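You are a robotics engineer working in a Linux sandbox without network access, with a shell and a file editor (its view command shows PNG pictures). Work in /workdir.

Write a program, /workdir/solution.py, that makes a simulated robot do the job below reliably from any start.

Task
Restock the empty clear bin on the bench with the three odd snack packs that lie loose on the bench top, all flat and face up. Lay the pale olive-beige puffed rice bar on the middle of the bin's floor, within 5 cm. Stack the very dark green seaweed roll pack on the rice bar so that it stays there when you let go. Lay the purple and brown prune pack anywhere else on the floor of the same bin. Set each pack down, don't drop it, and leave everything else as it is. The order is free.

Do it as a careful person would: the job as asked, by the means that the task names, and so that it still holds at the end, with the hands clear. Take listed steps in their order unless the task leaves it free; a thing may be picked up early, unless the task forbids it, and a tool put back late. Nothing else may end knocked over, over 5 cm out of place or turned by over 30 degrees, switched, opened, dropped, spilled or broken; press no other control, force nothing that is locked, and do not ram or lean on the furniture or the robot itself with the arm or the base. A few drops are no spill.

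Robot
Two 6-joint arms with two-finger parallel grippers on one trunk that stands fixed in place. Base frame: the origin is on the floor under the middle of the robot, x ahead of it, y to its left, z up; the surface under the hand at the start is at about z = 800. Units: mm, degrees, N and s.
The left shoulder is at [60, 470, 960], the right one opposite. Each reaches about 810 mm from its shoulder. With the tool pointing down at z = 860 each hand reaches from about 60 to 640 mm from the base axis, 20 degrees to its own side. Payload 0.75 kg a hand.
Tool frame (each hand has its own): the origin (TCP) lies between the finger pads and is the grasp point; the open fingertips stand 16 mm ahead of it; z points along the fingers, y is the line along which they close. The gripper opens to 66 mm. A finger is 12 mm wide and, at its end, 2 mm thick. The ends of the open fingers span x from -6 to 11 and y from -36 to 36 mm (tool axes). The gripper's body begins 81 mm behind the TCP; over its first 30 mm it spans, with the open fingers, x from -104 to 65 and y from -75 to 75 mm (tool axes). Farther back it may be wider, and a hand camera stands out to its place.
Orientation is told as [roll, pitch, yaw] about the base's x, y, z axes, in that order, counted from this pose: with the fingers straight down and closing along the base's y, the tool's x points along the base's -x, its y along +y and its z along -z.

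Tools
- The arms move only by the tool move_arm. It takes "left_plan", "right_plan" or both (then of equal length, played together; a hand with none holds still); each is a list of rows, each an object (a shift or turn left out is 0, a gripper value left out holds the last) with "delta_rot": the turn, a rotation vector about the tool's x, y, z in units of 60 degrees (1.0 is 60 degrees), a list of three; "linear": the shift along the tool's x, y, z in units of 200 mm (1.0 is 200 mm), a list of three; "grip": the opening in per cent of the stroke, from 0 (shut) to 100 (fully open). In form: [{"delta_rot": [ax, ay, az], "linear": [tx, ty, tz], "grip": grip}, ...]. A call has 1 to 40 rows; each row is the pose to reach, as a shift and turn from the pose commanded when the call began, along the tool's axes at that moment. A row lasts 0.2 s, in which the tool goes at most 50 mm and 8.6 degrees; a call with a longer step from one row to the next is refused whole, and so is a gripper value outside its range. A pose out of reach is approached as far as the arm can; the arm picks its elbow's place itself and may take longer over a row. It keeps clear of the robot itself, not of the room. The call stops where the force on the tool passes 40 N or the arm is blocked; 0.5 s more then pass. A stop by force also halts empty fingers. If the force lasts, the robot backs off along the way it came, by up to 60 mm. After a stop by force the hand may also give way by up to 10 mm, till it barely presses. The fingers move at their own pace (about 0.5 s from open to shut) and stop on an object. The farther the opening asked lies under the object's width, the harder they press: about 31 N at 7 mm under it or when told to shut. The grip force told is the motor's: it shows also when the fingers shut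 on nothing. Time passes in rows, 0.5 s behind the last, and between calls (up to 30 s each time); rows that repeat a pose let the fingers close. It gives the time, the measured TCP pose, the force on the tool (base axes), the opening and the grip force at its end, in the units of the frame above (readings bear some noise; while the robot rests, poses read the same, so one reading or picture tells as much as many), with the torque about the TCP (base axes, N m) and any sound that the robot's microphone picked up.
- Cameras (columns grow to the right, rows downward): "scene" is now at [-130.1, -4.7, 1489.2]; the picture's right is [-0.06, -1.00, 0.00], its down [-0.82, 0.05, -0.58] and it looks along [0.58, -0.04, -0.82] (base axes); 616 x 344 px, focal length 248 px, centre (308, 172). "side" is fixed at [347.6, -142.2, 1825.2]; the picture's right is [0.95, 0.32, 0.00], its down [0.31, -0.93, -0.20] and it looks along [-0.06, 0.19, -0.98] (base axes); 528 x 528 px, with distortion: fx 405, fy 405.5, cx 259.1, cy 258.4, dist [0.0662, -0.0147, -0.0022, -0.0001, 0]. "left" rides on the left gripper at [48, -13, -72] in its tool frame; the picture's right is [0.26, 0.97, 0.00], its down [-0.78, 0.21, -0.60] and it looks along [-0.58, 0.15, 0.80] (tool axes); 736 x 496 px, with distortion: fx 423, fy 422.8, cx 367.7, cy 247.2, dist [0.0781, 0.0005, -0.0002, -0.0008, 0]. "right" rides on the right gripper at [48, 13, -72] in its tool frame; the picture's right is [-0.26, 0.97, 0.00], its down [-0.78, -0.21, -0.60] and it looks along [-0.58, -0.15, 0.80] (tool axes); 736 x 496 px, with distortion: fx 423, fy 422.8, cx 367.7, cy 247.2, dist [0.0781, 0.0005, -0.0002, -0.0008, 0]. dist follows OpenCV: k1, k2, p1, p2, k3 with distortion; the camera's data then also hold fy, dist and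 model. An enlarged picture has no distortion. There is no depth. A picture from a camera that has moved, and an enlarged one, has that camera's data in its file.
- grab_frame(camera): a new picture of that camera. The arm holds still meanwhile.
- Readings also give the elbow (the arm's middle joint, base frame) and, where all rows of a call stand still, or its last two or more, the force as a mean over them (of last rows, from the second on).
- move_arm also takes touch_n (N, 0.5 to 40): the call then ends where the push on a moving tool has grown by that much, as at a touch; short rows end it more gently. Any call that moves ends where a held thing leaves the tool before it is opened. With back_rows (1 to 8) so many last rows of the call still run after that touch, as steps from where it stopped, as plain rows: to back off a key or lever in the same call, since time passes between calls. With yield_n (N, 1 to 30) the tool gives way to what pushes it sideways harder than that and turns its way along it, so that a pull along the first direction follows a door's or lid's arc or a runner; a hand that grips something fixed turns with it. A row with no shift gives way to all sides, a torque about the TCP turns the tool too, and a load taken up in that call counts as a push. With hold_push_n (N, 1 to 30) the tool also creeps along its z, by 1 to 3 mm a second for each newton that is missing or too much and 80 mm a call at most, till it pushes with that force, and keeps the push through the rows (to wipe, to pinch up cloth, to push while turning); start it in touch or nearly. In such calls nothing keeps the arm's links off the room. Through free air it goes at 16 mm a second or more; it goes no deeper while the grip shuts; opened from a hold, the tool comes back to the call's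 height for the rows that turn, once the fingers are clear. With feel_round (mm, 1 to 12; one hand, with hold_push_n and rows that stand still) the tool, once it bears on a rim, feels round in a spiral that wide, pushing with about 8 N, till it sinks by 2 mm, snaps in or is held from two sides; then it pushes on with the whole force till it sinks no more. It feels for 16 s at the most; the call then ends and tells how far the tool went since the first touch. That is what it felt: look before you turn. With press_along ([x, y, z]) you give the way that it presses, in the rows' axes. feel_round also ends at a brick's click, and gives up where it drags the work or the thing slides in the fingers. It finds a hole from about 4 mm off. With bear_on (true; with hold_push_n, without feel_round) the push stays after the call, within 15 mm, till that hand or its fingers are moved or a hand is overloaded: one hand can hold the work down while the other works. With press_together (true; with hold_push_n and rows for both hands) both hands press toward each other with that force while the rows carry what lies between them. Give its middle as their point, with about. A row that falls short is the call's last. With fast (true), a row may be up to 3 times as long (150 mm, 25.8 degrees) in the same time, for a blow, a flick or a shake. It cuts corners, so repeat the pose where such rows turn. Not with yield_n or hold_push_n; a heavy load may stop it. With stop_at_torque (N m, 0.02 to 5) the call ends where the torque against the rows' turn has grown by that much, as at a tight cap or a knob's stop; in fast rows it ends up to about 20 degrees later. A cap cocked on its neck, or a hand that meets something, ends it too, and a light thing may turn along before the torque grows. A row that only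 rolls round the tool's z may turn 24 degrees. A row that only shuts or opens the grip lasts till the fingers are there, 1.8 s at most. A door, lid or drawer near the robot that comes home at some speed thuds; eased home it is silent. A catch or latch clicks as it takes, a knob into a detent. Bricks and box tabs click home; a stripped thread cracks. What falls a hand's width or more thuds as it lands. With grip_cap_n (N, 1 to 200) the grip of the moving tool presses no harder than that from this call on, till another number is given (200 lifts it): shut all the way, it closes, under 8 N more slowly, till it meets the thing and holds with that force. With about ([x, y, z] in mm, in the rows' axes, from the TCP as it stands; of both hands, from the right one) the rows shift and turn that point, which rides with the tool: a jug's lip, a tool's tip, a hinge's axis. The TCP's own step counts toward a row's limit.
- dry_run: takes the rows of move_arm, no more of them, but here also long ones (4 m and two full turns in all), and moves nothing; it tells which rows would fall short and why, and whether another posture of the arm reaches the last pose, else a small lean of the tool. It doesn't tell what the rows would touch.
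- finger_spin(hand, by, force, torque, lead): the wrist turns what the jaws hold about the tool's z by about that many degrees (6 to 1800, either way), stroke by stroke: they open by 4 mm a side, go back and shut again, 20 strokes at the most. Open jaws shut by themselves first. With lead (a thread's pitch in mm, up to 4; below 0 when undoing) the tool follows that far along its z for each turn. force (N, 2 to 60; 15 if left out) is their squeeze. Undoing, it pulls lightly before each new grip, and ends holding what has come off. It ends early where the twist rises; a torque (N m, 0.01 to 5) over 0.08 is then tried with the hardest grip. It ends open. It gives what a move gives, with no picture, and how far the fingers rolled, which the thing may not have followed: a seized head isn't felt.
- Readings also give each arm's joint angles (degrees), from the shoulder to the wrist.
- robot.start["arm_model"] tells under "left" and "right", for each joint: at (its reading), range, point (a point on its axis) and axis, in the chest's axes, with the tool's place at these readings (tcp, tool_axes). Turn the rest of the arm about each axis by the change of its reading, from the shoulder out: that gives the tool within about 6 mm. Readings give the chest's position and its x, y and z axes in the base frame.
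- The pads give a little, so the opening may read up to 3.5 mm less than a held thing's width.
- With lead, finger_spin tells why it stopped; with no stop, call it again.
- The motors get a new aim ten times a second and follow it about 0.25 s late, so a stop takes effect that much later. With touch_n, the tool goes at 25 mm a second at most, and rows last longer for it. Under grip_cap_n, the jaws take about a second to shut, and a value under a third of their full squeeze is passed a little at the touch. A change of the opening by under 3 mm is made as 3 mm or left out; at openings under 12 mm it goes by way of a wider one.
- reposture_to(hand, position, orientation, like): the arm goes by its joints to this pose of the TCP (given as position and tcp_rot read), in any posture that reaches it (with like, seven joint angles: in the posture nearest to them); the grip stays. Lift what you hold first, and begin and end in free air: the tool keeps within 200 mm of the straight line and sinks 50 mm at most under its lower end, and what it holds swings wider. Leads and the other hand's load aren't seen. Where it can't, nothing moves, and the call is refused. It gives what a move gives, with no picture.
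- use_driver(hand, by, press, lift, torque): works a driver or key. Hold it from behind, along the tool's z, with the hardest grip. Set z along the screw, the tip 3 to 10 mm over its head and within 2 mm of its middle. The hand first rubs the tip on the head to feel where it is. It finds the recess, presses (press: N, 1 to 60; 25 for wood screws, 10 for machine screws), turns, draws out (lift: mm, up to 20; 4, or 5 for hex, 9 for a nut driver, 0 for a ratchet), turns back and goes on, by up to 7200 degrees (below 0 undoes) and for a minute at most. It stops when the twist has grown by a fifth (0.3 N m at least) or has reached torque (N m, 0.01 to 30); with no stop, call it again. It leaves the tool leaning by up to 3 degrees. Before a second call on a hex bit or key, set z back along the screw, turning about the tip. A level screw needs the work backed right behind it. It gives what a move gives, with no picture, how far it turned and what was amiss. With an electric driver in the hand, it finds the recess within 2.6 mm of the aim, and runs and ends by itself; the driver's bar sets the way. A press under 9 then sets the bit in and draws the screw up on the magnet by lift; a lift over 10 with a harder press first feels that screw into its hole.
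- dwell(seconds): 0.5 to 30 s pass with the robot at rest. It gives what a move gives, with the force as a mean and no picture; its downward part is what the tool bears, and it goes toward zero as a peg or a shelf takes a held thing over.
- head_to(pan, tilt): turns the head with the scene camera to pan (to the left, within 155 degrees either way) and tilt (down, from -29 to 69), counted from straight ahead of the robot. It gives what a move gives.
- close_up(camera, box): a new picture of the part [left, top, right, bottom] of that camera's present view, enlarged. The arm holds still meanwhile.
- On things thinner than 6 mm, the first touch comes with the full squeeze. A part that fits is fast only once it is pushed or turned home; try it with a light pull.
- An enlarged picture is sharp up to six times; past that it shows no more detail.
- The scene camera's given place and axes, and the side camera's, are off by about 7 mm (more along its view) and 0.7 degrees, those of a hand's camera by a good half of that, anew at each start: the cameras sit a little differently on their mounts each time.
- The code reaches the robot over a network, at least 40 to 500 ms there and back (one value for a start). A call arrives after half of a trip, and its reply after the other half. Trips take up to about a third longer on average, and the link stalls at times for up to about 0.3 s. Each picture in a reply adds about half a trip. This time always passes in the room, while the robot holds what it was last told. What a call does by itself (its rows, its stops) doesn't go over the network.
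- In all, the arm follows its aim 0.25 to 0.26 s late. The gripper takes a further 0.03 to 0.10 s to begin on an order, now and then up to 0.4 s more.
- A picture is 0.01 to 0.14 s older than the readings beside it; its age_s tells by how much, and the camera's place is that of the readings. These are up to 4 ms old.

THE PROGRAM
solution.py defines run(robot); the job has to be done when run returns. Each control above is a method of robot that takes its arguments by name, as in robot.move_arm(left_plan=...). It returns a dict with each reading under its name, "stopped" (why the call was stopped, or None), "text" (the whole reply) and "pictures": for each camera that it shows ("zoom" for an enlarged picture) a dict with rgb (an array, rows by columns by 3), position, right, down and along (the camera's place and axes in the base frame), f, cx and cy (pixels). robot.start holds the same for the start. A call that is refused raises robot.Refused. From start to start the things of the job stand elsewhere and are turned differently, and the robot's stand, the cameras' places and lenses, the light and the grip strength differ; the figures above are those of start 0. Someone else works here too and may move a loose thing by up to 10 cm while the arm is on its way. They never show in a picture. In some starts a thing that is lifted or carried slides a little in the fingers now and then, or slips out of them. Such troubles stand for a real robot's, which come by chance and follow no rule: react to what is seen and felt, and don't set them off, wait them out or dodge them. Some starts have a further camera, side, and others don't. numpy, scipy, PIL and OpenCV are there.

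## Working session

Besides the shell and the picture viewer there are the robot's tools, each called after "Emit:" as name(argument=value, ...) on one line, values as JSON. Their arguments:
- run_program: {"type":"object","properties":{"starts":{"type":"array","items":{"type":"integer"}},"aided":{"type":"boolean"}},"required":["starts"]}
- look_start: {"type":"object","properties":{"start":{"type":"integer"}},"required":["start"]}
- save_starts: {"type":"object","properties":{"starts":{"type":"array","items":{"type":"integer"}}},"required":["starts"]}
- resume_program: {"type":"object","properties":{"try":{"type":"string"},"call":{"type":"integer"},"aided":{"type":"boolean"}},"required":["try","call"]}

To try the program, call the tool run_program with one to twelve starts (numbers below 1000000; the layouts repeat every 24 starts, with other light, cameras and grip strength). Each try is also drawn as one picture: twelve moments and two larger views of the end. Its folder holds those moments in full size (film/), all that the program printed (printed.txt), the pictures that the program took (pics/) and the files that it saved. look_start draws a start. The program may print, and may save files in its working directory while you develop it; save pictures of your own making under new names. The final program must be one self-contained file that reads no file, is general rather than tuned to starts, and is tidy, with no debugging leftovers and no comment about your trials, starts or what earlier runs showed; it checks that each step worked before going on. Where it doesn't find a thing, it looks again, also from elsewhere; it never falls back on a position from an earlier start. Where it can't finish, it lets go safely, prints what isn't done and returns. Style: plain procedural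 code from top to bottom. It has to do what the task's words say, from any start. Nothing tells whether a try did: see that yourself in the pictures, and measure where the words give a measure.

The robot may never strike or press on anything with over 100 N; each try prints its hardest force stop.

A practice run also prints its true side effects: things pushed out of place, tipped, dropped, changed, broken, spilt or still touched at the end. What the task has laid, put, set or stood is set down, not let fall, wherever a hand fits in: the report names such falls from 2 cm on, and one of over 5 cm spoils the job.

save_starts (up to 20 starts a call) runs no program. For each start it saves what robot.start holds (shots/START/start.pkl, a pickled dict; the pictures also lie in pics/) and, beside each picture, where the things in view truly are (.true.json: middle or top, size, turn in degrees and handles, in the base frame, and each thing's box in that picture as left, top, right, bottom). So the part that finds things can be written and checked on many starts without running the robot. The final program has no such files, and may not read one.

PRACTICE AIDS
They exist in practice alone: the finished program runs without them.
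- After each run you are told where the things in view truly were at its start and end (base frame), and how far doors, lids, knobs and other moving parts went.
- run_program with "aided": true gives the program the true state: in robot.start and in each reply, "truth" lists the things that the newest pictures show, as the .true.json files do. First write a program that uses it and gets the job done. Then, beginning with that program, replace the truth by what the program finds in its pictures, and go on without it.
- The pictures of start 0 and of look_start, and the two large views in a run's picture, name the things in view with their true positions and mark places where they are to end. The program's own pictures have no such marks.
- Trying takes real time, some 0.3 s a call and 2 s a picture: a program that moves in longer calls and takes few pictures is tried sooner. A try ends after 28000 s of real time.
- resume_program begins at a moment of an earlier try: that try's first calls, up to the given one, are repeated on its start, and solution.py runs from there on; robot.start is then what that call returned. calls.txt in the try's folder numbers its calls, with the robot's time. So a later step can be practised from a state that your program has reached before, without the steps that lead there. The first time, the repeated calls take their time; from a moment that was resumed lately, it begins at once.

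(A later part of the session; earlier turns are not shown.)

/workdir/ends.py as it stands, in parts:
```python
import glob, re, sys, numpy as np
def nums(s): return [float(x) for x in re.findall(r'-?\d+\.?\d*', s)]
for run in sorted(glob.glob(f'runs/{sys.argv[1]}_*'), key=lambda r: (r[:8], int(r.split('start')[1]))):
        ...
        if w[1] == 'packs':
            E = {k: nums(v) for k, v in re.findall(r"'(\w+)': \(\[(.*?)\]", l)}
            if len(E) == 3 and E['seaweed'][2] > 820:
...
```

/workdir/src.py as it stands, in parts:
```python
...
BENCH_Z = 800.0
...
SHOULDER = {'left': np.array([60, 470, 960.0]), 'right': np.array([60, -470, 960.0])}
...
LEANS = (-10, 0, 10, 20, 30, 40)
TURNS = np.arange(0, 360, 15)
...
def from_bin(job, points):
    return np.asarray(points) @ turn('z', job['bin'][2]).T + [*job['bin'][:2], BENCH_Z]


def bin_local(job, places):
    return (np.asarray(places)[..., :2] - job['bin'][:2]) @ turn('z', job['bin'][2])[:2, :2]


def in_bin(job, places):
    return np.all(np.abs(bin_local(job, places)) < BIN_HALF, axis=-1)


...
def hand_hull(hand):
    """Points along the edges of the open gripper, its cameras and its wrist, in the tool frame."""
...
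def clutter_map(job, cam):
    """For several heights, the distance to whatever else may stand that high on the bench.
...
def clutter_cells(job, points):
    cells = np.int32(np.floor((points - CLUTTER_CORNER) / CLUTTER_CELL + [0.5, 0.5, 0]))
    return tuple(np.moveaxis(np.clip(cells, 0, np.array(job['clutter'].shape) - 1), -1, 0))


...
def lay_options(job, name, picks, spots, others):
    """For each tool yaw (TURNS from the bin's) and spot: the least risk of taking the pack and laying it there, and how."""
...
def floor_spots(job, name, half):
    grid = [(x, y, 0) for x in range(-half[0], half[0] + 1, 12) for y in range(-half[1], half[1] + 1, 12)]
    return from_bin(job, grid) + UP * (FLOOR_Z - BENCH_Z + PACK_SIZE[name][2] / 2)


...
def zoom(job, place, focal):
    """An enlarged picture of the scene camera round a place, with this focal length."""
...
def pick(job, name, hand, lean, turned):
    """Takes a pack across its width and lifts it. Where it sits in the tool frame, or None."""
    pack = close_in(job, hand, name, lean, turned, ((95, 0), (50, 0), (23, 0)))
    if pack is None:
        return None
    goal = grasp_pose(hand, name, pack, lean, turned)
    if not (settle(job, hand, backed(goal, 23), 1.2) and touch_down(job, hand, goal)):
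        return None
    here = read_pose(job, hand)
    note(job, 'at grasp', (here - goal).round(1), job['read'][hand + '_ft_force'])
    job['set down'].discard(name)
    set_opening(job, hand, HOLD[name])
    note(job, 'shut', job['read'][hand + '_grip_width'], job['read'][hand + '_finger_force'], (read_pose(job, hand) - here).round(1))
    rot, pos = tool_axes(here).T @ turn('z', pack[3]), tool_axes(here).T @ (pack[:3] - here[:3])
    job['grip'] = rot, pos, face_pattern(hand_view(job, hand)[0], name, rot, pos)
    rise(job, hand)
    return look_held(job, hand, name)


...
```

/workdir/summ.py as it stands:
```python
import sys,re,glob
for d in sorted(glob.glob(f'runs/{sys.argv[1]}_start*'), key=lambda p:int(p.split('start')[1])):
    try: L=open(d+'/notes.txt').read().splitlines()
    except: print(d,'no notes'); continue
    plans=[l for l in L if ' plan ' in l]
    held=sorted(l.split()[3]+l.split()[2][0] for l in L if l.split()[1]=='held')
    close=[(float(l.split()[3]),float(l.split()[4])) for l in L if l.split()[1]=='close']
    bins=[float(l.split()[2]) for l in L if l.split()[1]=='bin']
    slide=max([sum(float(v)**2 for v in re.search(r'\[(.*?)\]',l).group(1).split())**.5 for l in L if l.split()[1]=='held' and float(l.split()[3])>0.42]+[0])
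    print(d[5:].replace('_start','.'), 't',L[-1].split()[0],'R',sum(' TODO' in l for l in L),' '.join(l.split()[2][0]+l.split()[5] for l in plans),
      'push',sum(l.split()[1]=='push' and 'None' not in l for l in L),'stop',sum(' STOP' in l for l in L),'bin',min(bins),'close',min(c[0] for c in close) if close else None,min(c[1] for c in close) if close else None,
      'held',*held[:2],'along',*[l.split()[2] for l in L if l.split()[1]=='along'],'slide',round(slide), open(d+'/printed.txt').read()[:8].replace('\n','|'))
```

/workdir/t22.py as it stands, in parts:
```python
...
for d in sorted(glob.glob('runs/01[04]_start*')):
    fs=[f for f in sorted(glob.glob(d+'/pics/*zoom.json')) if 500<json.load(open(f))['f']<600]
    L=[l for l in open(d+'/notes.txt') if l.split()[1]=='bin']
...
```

```bash
cd /workdir; python summ.py 022; grep -vE " (scene|slant|bin|close) " runs/022_start31/notes.txt | cut -c1-210 | sed -e 's/stopped in row . (.... hand): //; s/; the commanded pose is now the measured one//; s/(the readings are from after the stop)//' | head -110
```

```text
022.24 t 216 R 4 r0.04 p0.52 p0.58 s0.06 push 0 stop 2 bin 0.93 close 0.26 0.76 held 0.48s 0.49s along slide 7 Done: th
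022.31 t 941 R 17 r0.08 r0.11 p0.27 s0.74 s0.79 s0.63 s1.77 s0.88 s0.84 s1.03 s1.13 s1.19 s1.32 s1.61 s1.83 s1.77 s2.1 s0.67 s9.65 s8.04 s7.62 s7.78 s14.39 push 9 stop 8 bin 0.97 close 0.17 0.16 held 0.15s 0.41s along 0.3 0.02 slide 10 Not done
022.32 t 240 R 5 r0.98 r0.05 p0.09 s0.07 push 1 stop 0 bin 0.89 close 0.37 0.82 held 0.49s 0.51s along slide 4 Done: th
022.39 t 300 R 5 r0.1 p0.08 s0.1 s0.11 push 0 stop 0 bin 0.95 close 0.38 0.8 held 0.16s 0.64s along 0.43 slide 7 Done: th
022.43 t 228 R 5 r0.07 p0.07 p0.07 s0.05 push 0 stop 0 bin 0.91 close 0.37 0.7 held 0.26p 0.56s along 0.06 slide 7 Done: th
022.44 t 252 R 5 r0.02 p0.55 p0.12 s0.04 push 1 stop 0 bin 0.92 close 0.33 0.63 held 0.37p 0.62s along 0.37 slide 4 Done: th
022.49 t 208 R 4 r0.06 p0.05 s0.15 push 0 stop 0 bin 0.93 close 0.31 0.85 held 0.57s 0.57s along slide 5 Done: th
022.52 t 246 R 5 r0.44 r0.07 p0.06 s0.05 push 1 stop 0 bin 0.98 close 0.37 0.83 held 0.40s 0.40s along 0.97 0.97 slide 8 Done: th
022.53 t 339 R 7 r0.04 r0.05 r0.08 p0.1 s0.04 s0.03 push 0 stop 0 bin 0.98 close 0.23 0.24 held 0.18r 0.22s along 0.54 0.45 slide 6 Done: th
022.58 t 296 R 6 r0.06 p0.14 s0.1 s0.08 s0.12 push 0 stop 2 bin 0.89 close 0.06 0.06 held 0.42s 0.44s along slide 4 Done: th
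022.59 t 264 R 5 r0.02 r0.02 p0.09 s0.04 push 0 stop 0 bin 0.89 close 0.3 0.8 held 0.22r 0.39r along 0.96 0.07 slide 6 Done: th
022.60 t 214 R 5 r0.02 r0.06 p0.06 s0.06 push 0 stop 1 bin 0.93 close 0.21 0.29 held 0.75r 0.76s along slide 4 Done: th
6 packs {'seaweed': ([ 348., -136., 811., 131., 6.]), 'prune': ([ 360., -256., 811., 14., 2.]), 'rice': ([303., 331., 814., -26., 8.])} #5
6 TODO [('rice', 'middle'), ('prune', 'aside'), ('seaweed', 'stack')]
6 plan rice middle risk 0.08 0.49 0.01 ('left', 10, 0) [ 24. -12.] 20 255
32 packs {'seaweed': ([ 348., -136., 811., 131., 6.]), 'prune': ([ 360., -256., 811., 14., 2.]), 'rice': ([328., 391., 814., -26., 8.])} #12
32 TODO [('rice', 'middle'), ('prune', 'aside'), ('seaweed', 'stack')]
32 plan rice middle risk 0.11 0.52 0.03 ('left', 10, 0) [ 24. -12.] 20 255
50 drift left [15.3 -6.6 -0.7 3.3 0. ]
54 at grasp [-1. 0.6 1.3 -0.1 -0.7 0. ] [-2.1, 2.5, 5.6]
58 shut 41.0 1.0 [ 1.4 -0.7 -0.5 0.1 0.5 0. ]
63 held rice 0.80 [0. 0. 2.] 0.5 T(336, 388, 961) inhand [ 5. -1. 5.] est [ 1. -0. 7.] #16
68 held rice 0.74 [-2. 1. 4.] 0.4 T(443, 116, 970) inhand [ 3. -0. 5.] est [-1. 1. 9.] #17
74 held rice 0.74 [0. 0. 2.] 0.5 T(445, 113, 865) inhand [3. 1. 6.] est [ 1. -0. 7.] #19
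78 down [-1.6 -0.6 -3. -0. 0. -0.3] [5.4, -4.9, 5.0] T(443, 112, 818)
88 packs {'seaweed': ([ 348., -136., 811., 131., 6.]), 'prune': ([ 360., -256., 811., 14., 2.]), 'rice': ([424., 119., 818., 87., 3.])} #24
88 TODO [('prune', 'aside'), ('seaweed', 'stack')]
88 plan prune aside risk 0.27 0.27 0.04 ('right', 10, 0) [-60. 0.] 20 75
104 drift right [13.7 -8.5 0.8 1.6 0. ]
108 at grasp [-0.6 1.2 -0.3 -0.1 -0. 0.5] [-1.5, 1.0, 4.8]
111 STOP right stopped in row 6 (right hand): the held thing left the tool [ 376. -266. 818. -0. 10. 16.] [2.0, 1.2, 1.8]
112 shut 33.9 1.2 [ 1.9 -3.6 -0.6 -0.2 0.2 -0.2]
118 held prune 0.86 [-1. -0. 2.] 1.2 T(370, -268, 956) inhand [6. 1. 9.] est [ 1. -1. 9.] #28
122 held prune 0.67 [-1. -0. 2.] 0.7 T(347, 80, 967) inhand [4. 1. 7.] est [ 1. -1. 9.] #29
128 held prune 0.73 [-1. -0. 2.] 1.2 T(358, 97, 860) inhand [ 5. -1. 6.] est [ 1. -1. 9.] #31
136 down [-0. -0.5 2.8 -0.2 0.1 -0.2] [4.6, 9.2, -3.7] T(356, 98, 822)
146 packs {'seaweed': ([ 348., -136., 811., 131., 6.]), 'prune': ([342., 108., 815., 91., 1.]), 'rice': ([424., 120., 818., 87., 3.])} #36
146 TODO [('seaweed', 'stack')]
146 plan seaweed stack risk 0.74 0.77 0.69 ('left', 40, 180) [ 23. -11.] 30 195
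146 push ((0.018371842461521855), 'right', 0, 270, -45, 5)
158 drift right [15.7 -8.2 0.3 -0.3 0. ]
180 packs {'seaweed': ([ 370., -112., 811., 130., 6.]), 'prune': ([342., 108., 815., 91., 1.]), 'rice': ([424., 120., 818., 87., 3.])} #43
180 TODO [('seaweed', 'stack')]
180 plan seaweed stack risk 0.79 0.82 0.03 ('right', 40, 0) [ 21. -10.] 40 15
208 drift right [ 18.7 -23.7 -4. 0.1 0. ]
213 at grasp [ 0.2 0.8 -0.2 0.1 0.2 -0. ] [4.1, 1.0, 4.0]
216 shut 37.4 1.3 [-0.1 0. -0.8 -0.1 0. -0.5]
222 held seaweed 0.41 [10. 1. -4.] 0.2 T(380, -125, 953) inhand [-7. -3. 15.] est [12. 2. 2.] #48
226 along 0.3 0.74 0.73
235 packs {'seaweed': ([ 373., -130., 811., 133., 2.]), 'prune': ([342., 108., 815., 91., 1.]), 'rice': ([424., 120., 818., 87., 3.])} #53
235 TODO [('seaweed', 'stack')]
235 plan seaweed stack risk 0.63 0.66 0.57 ('left', 40, 180) [ 24. -11.] 30 195
235 push ((0.0756884639896703), 'right', 0, 180, 68, 18)
247 drift right [21.4 -7.8 3.7 -0.3 0. ]
269 packs {'seaweed': ([ 354., -108., 811., 124., 5.]), 'prune': ([342., 108., 815., 91., 1.]), 'rice': ([424., 120., 818., 87., 3.])} #60
269 TODO [('seaweed', 'stack')]
269 plan seaweed stack risk 1.77 1.78 1.73 ('left', 30, 180) [ 22. -11.] 20 225
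269 push ((0.10072345860323703), 'right', 10, 0, -68, -18)
283 drift right [ 20.4 -12.1 -4. 0.4 0. ]
310 packs {'seaweed': ([337., -83., 811., 122., 6.]), 'prune': ([342., 108., 815., 91., 1.]), 'rice': ([424., 120., 818., 87., 3.])} #67
310 TODO [('seaweed', 'stack')]
310 plan seaweed stack risk 0.88 0.91 0.02 ('right', 30, 0) [ 23. -11.] 40 15
333 drift right [ 17.3 -21. -4. 0.1 0. ]
341 at grasp [ 0.3 0.5 0.2 -0.3 0.1 -0. ] [-6.4, -7.4, 4.4]
345 shut 37.8 0.1 [ 0.3 1.4 -0.2 0.1 0.1 -0. ]
350 held seaweed 0.69 [ 5. 1. -3.] 0.1 T(347, -92, 955) inhand [-9. -2. 11.] est [7. 2. 4.] #72
356 held seaweed 0.58 [ 5. 1. -1.] 0.0 T(458, 92, 959) inhand [-2. -5. 21.] est [7. 2. 6.] #73
361 held seaweed 0.60 [ 5. 1. -1.] 0.2 T(463, 99, 875) inhand [-2. -7. 21.] est [7. 2. 6.] #76
365 STOP right stopped in row 2 (right hand): the force on the tool passed its limit at 40 N  [447. 100. 882. 0. 42. 29.] [-3.5,
365 down [ 3.6 2.5 35.4 0.2 1.7 0.6] [-3.5, -6.9, -1.1] T(464, 102, 868)
373 packs {'prune': ([342., 109., 815., 91., 1.]), 'rice': ([424., 120., 818., 87., 3.])} #80
373 plan seaweed stack risk 0.84 0.87 0.02 ('right', 30, 0) [ 21. -10.] 40 15
381 held seaweed 0.57 [ 9. 1. -3.] 0.5 T(457, 96, 967) inhand [-1. -4. 22.] est [11. 2. 4.] #81
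385 held seaweed 0.57 [ 9. 1. -3.] 0.9 T(464, 102, 881) inhand [-1. -7. 23.] est [11. 2. 4.] #82
390 STOP right stopped in row 2 (right hand): the force on the tool passed its limit at 40 N  [450. 104. 882. -1. 42. 29.] [-10.
390 down [ 3. 4.2 34.9 -0.5 2.1 1. ] [-10.0, -20.9, -2.3] T(468, 106, 866)
397 packs {'prune': ([343., 109., 815., 91., 1.]), 'rice': ([425., 121., 818., 87., 3.])} #86
397 plan seaweed stack risk 1.03 1.06 0.02 ('right', 30, 0) [ 22. -11.] 40 15
405 held seaweed 0.57 [3. 1. 4.] 0.8 T(457, 92, 965) inhand [-1. -4. 23.] est [ 5. 2. 11.] #87
409 held seaweed 0.56 [3. 1. 4.] 0.4 T(459, 99, 882) inhand [-1. -7. 23.] est [ 5. 2. 11.] #88
414 STOP right stopped in row 2 (right hand): the force on the tool passed its limit at 40 N  [444. 101. 882. -0. 42. 29.] [-2.9
414 down [ 3. 3.6 35. -0.4 2. 0.9] [-2.9, -6.5, -1.4] T(461, 102, 866)
421 packs {'prune': ([344., 110., 815., 91., 1.]), 'rice': ([426., 122., 818., 86., 4.])} #92
421 plan seaweed stack risk 1.13 1.16 0.02 ('right', 30, 0) [ 20. -12.] 40 15
433 held seaweed 0.64 [ 7. 1. -1.] 0.1 T(356, -90, 859) inhand [-6. -5. 13.] est [9. 2. 6.] #93
437 down [-0.8 1.7 -1.4 -0.2 0.1 0.1] [3.2, 2.8, 4.1] T(350, -86, 810)
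449 packs {'seaweed': ([333., -78., 811., 122., 5.]), 'prune': ([344., 110., 815., 91., 1.]), 'rice': ([425., 122., 818., 88., 4.])} #98
449 TODO [('seaweed', 'stack')]
449 plan seaweed stack risk 1.19 1.22 0.02 ('right', 30, 0) [ 21. -12.] 40 15
474 drift right [ 16.2 -19.2 -4. 0.1 0. ]
481 at grasp [ 1.1 1.6 -0.1 -0.4 0.5 -0.1] [7.4, 6.3, 4.2]
487 shut 37.8 0.0 [-1.6 -3.2 0.4 0.8 -0.5 -0.1]
492 held seaweed 0.74 [ 2. -0. 1.] 0.3 T(339, -92, 958) inhand [-9. -2. 12.] est [4. 2. 7.] #103
498 held seaweed 0.56 [ 2. -0. 3.] 0.3 T(454, 94, 966) inhand [-1. -5. 22.] est [4. 2. 9.] #104
504 held seaweed 0.56 [ 2. -0. 3.] 0.3 T(459, 101, 881) inhand [-2. -7. 22.] est [4. 2. 9.] #107
508 STOP right stopped in row 2 (right hand): the force on the tool passed its limit at 40 N  [443. 104. 882. -0. 42. 29.] [-3.3
508 down [ 3.2 4. 35.2 -0.3 1.9 1. ] [-3.3, -7.2, -0.7] T(461, 104, 866)
515 packs {'prune': ([345., 111., 815., 92., 1.]), 'rice': ([426., 123., 818., 87., 3.])} #111
515 plan seaweed stack risk 1.32 1.35 0.02 ('right', 30, 0) [ 20. -13.] 40 15
524 held seaweed 0.50 [ 6. 1. -2.] 0.3 T(453, 94, 967) inhand [-1. -5. 22.] est [8. 3. 5.] #112
528 held seaweed 0.50 [ 6. 1. -2.] 0.1 T(463, 106, 884) inhand [-1. -7. 23.] est [8. 3. 5.] #113
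532 STOP right stopped in row 2 (right hand): the force on the tool passed its limit at 40 N  [448. 108. 882. -0. 42. 30.] [1.0,
532 down [ 1.7 4.9 34.9 -0.1 1.8 1. ] [1.0, 2.0, 0.9] T(466, 109, 866)
539 packs {'prune': ([346., 112., 815., 92., 1.]), 'rice': ([428., 125., 818., 88., 3.])} #117
539 plan seaweed stack risk 1.61 1.64 0.02 ('right', 30, 0) [ 20. -14.] 40 15
547 held seaweed 0.47 [ 4. -0. 2.] 0.5 T(456, 93, 965) inhand [ 0. -6. 23.] est [6. 2. 9.] #118
551 held seaweed 0.50 [ 4. -0. 2.] 0.1 T(461, 105, 881) inhand [ 0. -7. 23.] est [6. 2. 9.] #119
556 STOP right stopped in row 2 (right hand): the force on the tool passed its limit at 40 N  [448. 109. 882. -1. 42. 31.] [-7.3
556 down [ 4.2 5.4 35.4 -0.6 2.5 1.2] [-7.3, -16.2, -1.5] T(466, 110, 865)
563 packs {'prune': ([347., 114., 815., 92., 1.]), 'rice': ([429., 127., 818., 88., 3.])} #123
563 plan seaweed stack risk 1.83 1.86 0.02 ('right', 30, 0) [ 20. -14.] 40 15
575 held seaweed 0.49 [ 8. 1. -3.] 0.2 T(351, -81, 857) inhand [-5. -4. 15.] est [11. 3. 3.] #124
578 down [-0.6 0.6 0.5 0. -0.1 0.1] [4.2, 1.2, 5.5] T(346, -76, 811)
590 packs {'seaweed': ([329., -68., 811., 122., 5.]), 'prune': ([348., 114., 815., 92., 1.]), 'rice': ([429., 127., 818., 88., 3.])} #129
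590 TODO [('seaweed', 'stack')]
590 plan seaweed stack risk 1.77 1.8 0.02 ('right', 30, 0) [ 19. -14.] 40 15
618 drift right [ 16.4 -19.5 -4. 0.4 0. ]
622 at grasp [ 0.2 1.4 0.4 -0.2 0. -0. ] [-10.6, -10.6, 4.0]
625 shut 38.4 0.9 [ 1. 1.2 0.1 0. -0.2 -0.1]
631 held seaweed 0.67 [ 7. 1. -5.] 0.5 T(339, -78, 957) inhand [-8. -2. 11.] est [9. 2. 2.] #134
636 held seaweed 0.52 [ 7. 1. -4.] 0.1 T(460, 93, 966) inhand [-1. -6. 21.] est [10. 2. 3.] #135
642 held seaweed 0.51 [ 7. 1. -4.] 0.7 T(468, 108, 877) inhand [-0. -7. 22.] est [10. 2. 3.] #138
```

View /workdir/runs/022_start31/film.png

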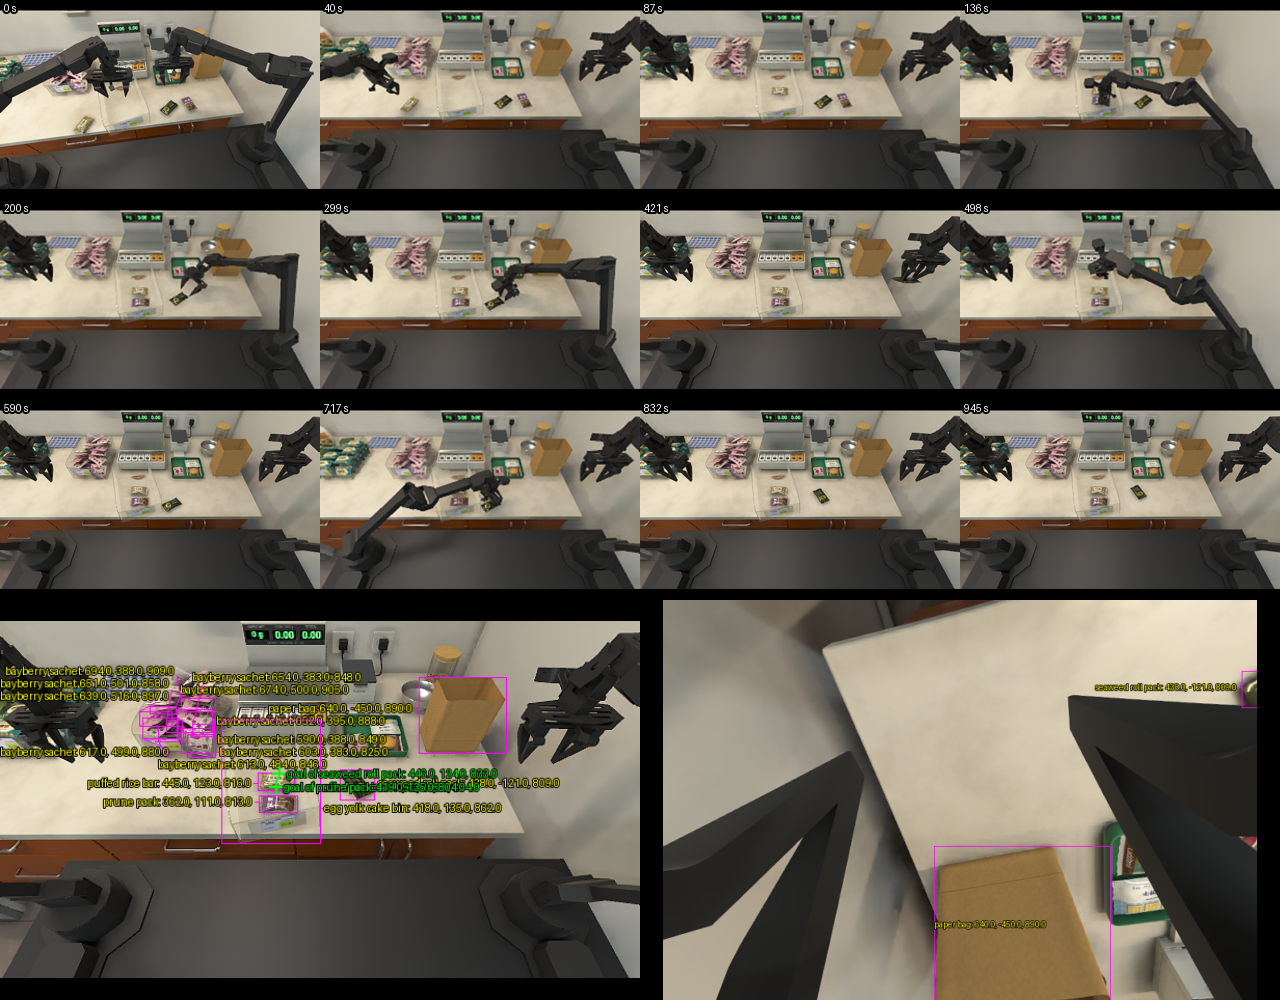

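```bash
cd /workdir && cat t32.py | head -60; ls runs/022_start31/pics | head -12; cat runs/022_start31/pics/$(ls runs/022_start31/pics | grep zoom | grep json | head -1) | head -c 600; python - <<'E'
import glob,re
seen={}
for d in sorted(glob.glob('runs/01[4-8]_start*')+glob.glob('runs/022_start*')):
    n=int(d.split('start')[1])%24
    seen[n]=d
for n in sorted(seen):
    L=open(seen[n]+'/notes.txt').read().splitlines()
    b=[l for l in L if l.split()[1]=='bin'][0]
    print(n,seen[n][5:],b[b.index('['):b.index(']')+1],' | '.join(l.split()[2][0]+' '+' '.join(l.split()[5:8]) for l in L if ' plan ' in l)[:110])
E
```

```text
import glob, json
for s in range(24):
    names = {}
    for f in glob.glob(f'shots/{s}/pics/*.true.json'):
        t = json.load(open(f))
        for x in (t if isinstance(t, list) else t['things']):
            if 'sachet' not in x['name'] and 'key' not in x['name'] and 'centre' in x: names[x['name']] = x
    if s == 13: print(list(names))
    g = lambda k: next((tuple(int(u) for u in (*v['centre'][:2], v.get('yaw', 999))) for n, v in names.items() if k in n), None)
    if s > 4: print(s, *[f'{k[:3]} {g(k)}' for k in ('yolk cake bin', 'rice', 'prune', 'seaweed')])
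000_left.json
000_left.png
000_right.json
000_right.png
000_scene.json
000_scene.png
000_side.json
000_side.png
005_scene.json
005_scene.png
006_zoom.json
006_zoom.png
{"position": [-129.1, -0.1, 1490.3], "right": [-0.0007, -1.0, 0.0], "down": [-0.809, 0.0006, -0.5879], "along": [0.5879, -0.0004, -0.809], "f": 520.0, "cx": 320.8, "cy": 209.1, "age_s": 0.084}0 022_start24 [425. 53. 27.] r 0.04 0.27 0.03 | p 0.52 0.52 0.03 | p 0.58 0.58 0.03 | s 0.06 0.08 0.02
1 022_start49 [398. -57. -1.] r 0.06 0.35 0.05 | p 0.05 0.05 0.01 | s 0.15 0.17 0.12
2 018_start26 [434. 51.1 0. ] r 0.11 0.45 0.04 | p 0.1 0.1 0.01 | p 0.13 0.13 0.03 | s 0.14 0.16 0.09
3 018_start27 [340. 55. 180.5] r 0.02 0.39 0.01 | r 0.02 0.39 0.01 | p 0.27 0.27 0.16 | p 0.13 0.13 0.01 | s 0.04 0.04 0.01
4 022_start52 [378. 9.9 0.5] r 0.44 0.64 0.4 | r 0.07 0.27 0.03 | p 0.06 0.06 0.01 | s 0.05 0.06 0.03
5 022_start53 [373. -54. -2.] r 0.04 0.22 0.0 | r 0.05 0.25 0.04 | r 0.08 0.28 0.05 | p 0.1 0.1 0.0 | s 0.04 0.06 0.0 | s 0.03 0.06 0.0
6 014_start6 [403.2 -4.2 -1. ] r 0.11 0.35 0.09 | p 0.06 0.06 0.01 | s 0.05 0.05 0.02
7 022_start31 [403. 123. 12.5] r 0.08 0.49 0.01 | r 0.11 0.52 0.03 | p 0.27 0.27 0.04 | s 0.74 0.77 0.69 | s 0.79 0.82 0.03 | s 0.63 0.66 0.5
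8 022_start32 [396. -3. -1.] r 0.98 1.24 0.89 | r 0.05 0.29 0.01 | p 0.09 0.09 0.01 | s 0.07 0.09 0.04
9 018_start33 [392. -4. -1.] r 0.04 0.42 0.0 | r 0.03 0.43 0.02 | p 0.55 0.55 0.47 | p 0.17 0.17 0.09 | s 0.03 0.03 0.0
10 022_start58 [397. 87. 180.5] r 0.06 0.38 0.0 | p 0.14 0.14 0.0 | s 0.1 0.11 0.02 | s 0.08 0.12 0.03 | s 0.12 0.13 0.01
11 022_start59 [401. -60.1 -1.5] r 0.02 0.23 0.01 | r 0.02 0.23 0.01 | p 0.09 0.09 0.01 | s 0.04 0.04 0.01
12 022_start60 [396. 6. -0.5] r 0.02 0.24 0.01 | r 0.06 0.27 0.05 | p 0.06 0.06 0.01 | s 0.06 0.06 0.03
13 018_start37 [411.1 67. 175. ] r 0.71 1.01 0.59 | r 0.55 0.89 0.47 | p 0.18 0.18 0.0 | s 0.09 0.1 0.06 | s 0.05 0.05 0.02
14 015_start14 [404.1 -55. 182.5] r 0.05 0.28 0.0 | p 0.04 0.04 0.0 | s 0.08 0.08 0.06
15 022_start39 [394. -5. -0.5] r 0.1 0.36 0.04 | p 0.08 0.08 0.01 | s 0.1 0.12 0.07 | s 0.11 0.13 0.08
16 015_start16 [396. -5. 1.] r 0.04 0.22 0.0 | p 0.1 0.1 0.02 | s 0.04 0.08 0.0
17 015_start17 [445. 62. 2.] r 0.31 0.69 0.22 | p 0.1 0.1 0.0 | s 0.15 0.19 0.04
18 018_start42 [415. 45. -1.5] r 0.07 0.31 0.01 | r 0.13 0.37 0.07 | p 0.13 0.13 0.03 | s 0.04 0.05 0.02 | s 0.04 0.05 0.02
19 022_start43 [380. 25. -20.] r 0.07 0.24 0.03 | p 0.07 0.07 0.0 | p 0.07 0.07 0.0 | s 0.05 0.07 0.01
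20 022_start44 [441. -54. -0.5] r 0.02 0.39 0.01 | p 0.55 0.55 0.44 | p 0.12 0.12 0.03 | s 0.04 0.06 0.01
21 015_start21 [388. -45. -0.5] r 0.05 0.22 0.0 | r 0.07 0.24 0.0 | p 0.1 0.1 0.01 | s 0.02 0.02 0.01
22 015_start22 [412.1 -10. 0.5] r 0.03 0.23 0.01 | p 0.06 0.06 0.0 | s 0.04 0.04 0.0
23 018_start47 [400.1 113.9 -4. ] r 0.03 0.53 0.01 | r 0.03 0.65 0.01 | p 0.34 0.34 0.01 | s 0.32 0.34 0.03
```

```bash
cd /workdir && cat > off.py <<'E'
import glob, json, re, time, numpy as np, cv2
src = open('src.py').read()
exec(src)
def note(job, *w, **k):
    if job.get('talk'): print(*w)
np.set_printoptions(suppress=True, precision=2, linewidth=200)
def nums(s): return [float(x) for x in re.findall(r'-?\d+\.?\d*', s)]
def runs():
    seen = {}
    for d in sorted(glob.glob('runs/01[4-8]_start*') + glob.glob('runs/022_start*')):
        seen[int(d.split('start')[1]) % 24] = d
    return seen
def load(d):
    L = open(d + '/notes.txt').read().splitlines()
    b = [l for l in L if l.split()[1] == 'bin'][0]; p = [l for l in L if l.split()[1] == 'packs'][0]
    job = {'bin': np.array(nums(b[b.index('['):b.index(']')])), 'packs': {k: np.array(nums(v)) for k, v in re.findall(r"'(\w+)': \(\[(.*?)\]", p)},
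           'misses': [], 'set down': set(), 'hull': {h: hand_hull(h) for h in SHOULDER}, 'drift': {h: np.zeros(5) for h in SHOULDER}, 'slant': dict.fromkeys(SHOULDER, np.zeros(3))}
    for f in sorted(glob.glob(d + '/pics/*zoom.json')):
        cam = {k: np.array(v) if isinstance(v, list) else v for k, v in json.load(open(f)).items()}
        if abs(cam['f'] - 430) < 5: break
    cam['rgb'] = cv2.imread(f[:-4] + 'png')[..., ::-1]
    job['clutter'] = clutter_map(job, cam)
    return job
E
cat > t40.py <<'E'
exec(open('off.py').read())
R = runs()
for n in (7, 23, 0, 10, 13):
    job = load(R[n]); print('==', n, job['bin'])
    inb = floor_spots(job, 'seaweed', (120, 72))
    grid = np.array([(x, y, BENCH_Z + 11) for x in range(230, 500, 20) for y in range(-200, 100, 20)])
    grid = grid[(job['bench'][clutter_cells(job, grid)[:2]] > 45) & ~in_bin(job, grid)]
    rice = np.r_[from_bin(job, [24, 0, 18]), job['bin'][2] + 90, 0]
    for tag, spots, others in (('empty bin', inb, []), ('with rice', inb, [rice]), ('bench', grid, [])):
        A = lay_options(job, 'seaweed', [(0, 'right', l, 0) for l in LEANS], spots, others)
        B = lay_options(job, 'seaweed', [(0, 'left', l, 0) for l in LEANS], spots, others)
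        tot = A[0] + np.minimum(B[0], np.roll(B[0], 12, 0))
        j, k = np.unravel_index(tot.argmin(), tot.shape)
        print(tag, 'right alone', A[0].min().round(2), 'relay', tot.min().round(2), A[0][j, k].round(2), spots[k].round(), bin_local(job, spots[k]).round(), TURNS[j], A[1][j, k, 1])
    for off in ((0, 0), (24, -12), (0, -24), (-12, -24), (-24, -12), (0, -36), (-24, -24)):
        sp = from_bin(job, [[*off, 41]])
        print(off, lay_options(job, 'seaweed', [(0, 'right', l, 0) for l in LEANS], sp, [])[0].min().round(2), end='; ')
    print()
E
python t40.py
```

```text
== 7 [403.  123.   12.5]
empty bin right alone 0.03 relay 0.07 0.03 [374. 141. 815.] [-24.  24.] 45 30
with rice right alone 0.22 relay 0.36 0.22 [344. 110. 815.] [-60.   0.] 75 20
bench right alone 0.0 relay 0.0 0.0 [ 310. -180.  811.] [-156. -276.] 300 -10
(0, 0) 0.21; (24, -12) 0.94; (0, -24) 0.42; (-12, -24) 0.42; (-24, -12) 0.09; (0, -36) 1.87; (-24, -24) 0.42; 
== 23 [400.1 113.9  -4. ]
empty bin right alone 0.04 relay 0.06 0.04 [354. 141. 815.] [-48.  24.] 90 30
with rice right alone 0.13 relay 0.34 0.22 [340. 118. 815.] [-60.  -0.] 90 20
bench right alone 0.0 relay 0.0 0.0 [ 270. -200.  811.] [-108. -322.] 135 10
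(0, 0) 0.31; (24, -12) 1.39; (0, -24) 2.33; (-12, -24) 0.7; (-24, -12) 0.94; (0, -36) 3.16; (-24, -24) 0.7; 
== 0 [425.  53.  27.]
empty bin right alone 0.01 relay 0.04 0.02 [468.  75. 815.] [48.  0.] 0 40
with rice right alone 0.07 relay 0.13 0.07 [361.  20. 815.] [-72.  -0.] 180 0
bench right alone 0.0 relay 6.6 0.27 [ 330. -180.  811.] [-190. -164.] 75 30
(0, 0) 0.02; (24, -12) 0.04; (0, -24) 0.04; (-12, -24) 0.04; (-24, -12) 0.02; (0, -36) 0.07; (-24, -24) 0.04; 
== 10 [397.   87.  180.5]
empty bin right alone 0.01 relay 0.04 0.02 [349. 111. 815.] [ 48. -24.] 270 20
with rice right alone 0.5 relay 0.6 0.5 [469. 112. 815.] [-72. -24.] 225 40
bench right alone 0.0 relay 0.0 0.0 [ 270. -200.  811.] [129. 286.] 315 30
(0, 0) 0.04; (24, -12) 0.01; (0, -24) 0.03; (-12, -24) 0.03; (-24, -12) 0.05; (0, -36) 0.08; (-24, -24) 0.03; 
== 13 [411.1  67.  175. ]
empty bin right alone 0.01 relay 0.04 0.02 [377.  94. 815.] [ 36. -24.] 270 20
with rice right alone 0.17 relay 0.42 0.17 [484.  73. 815.] [-72. -12.] 240 30
bench right alone 0.0 relay 0.05 0.0 [ 310. -200.  811.] [ 77. 275.] 120 -10
(0, 0) 0.04; (24, -12) 0.01; (0, -24) 0.03; (-12, -24) 0.03; (-24, -12) 0.05; (0, -36) 0.08; (-24, -24) 0.03; 
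```

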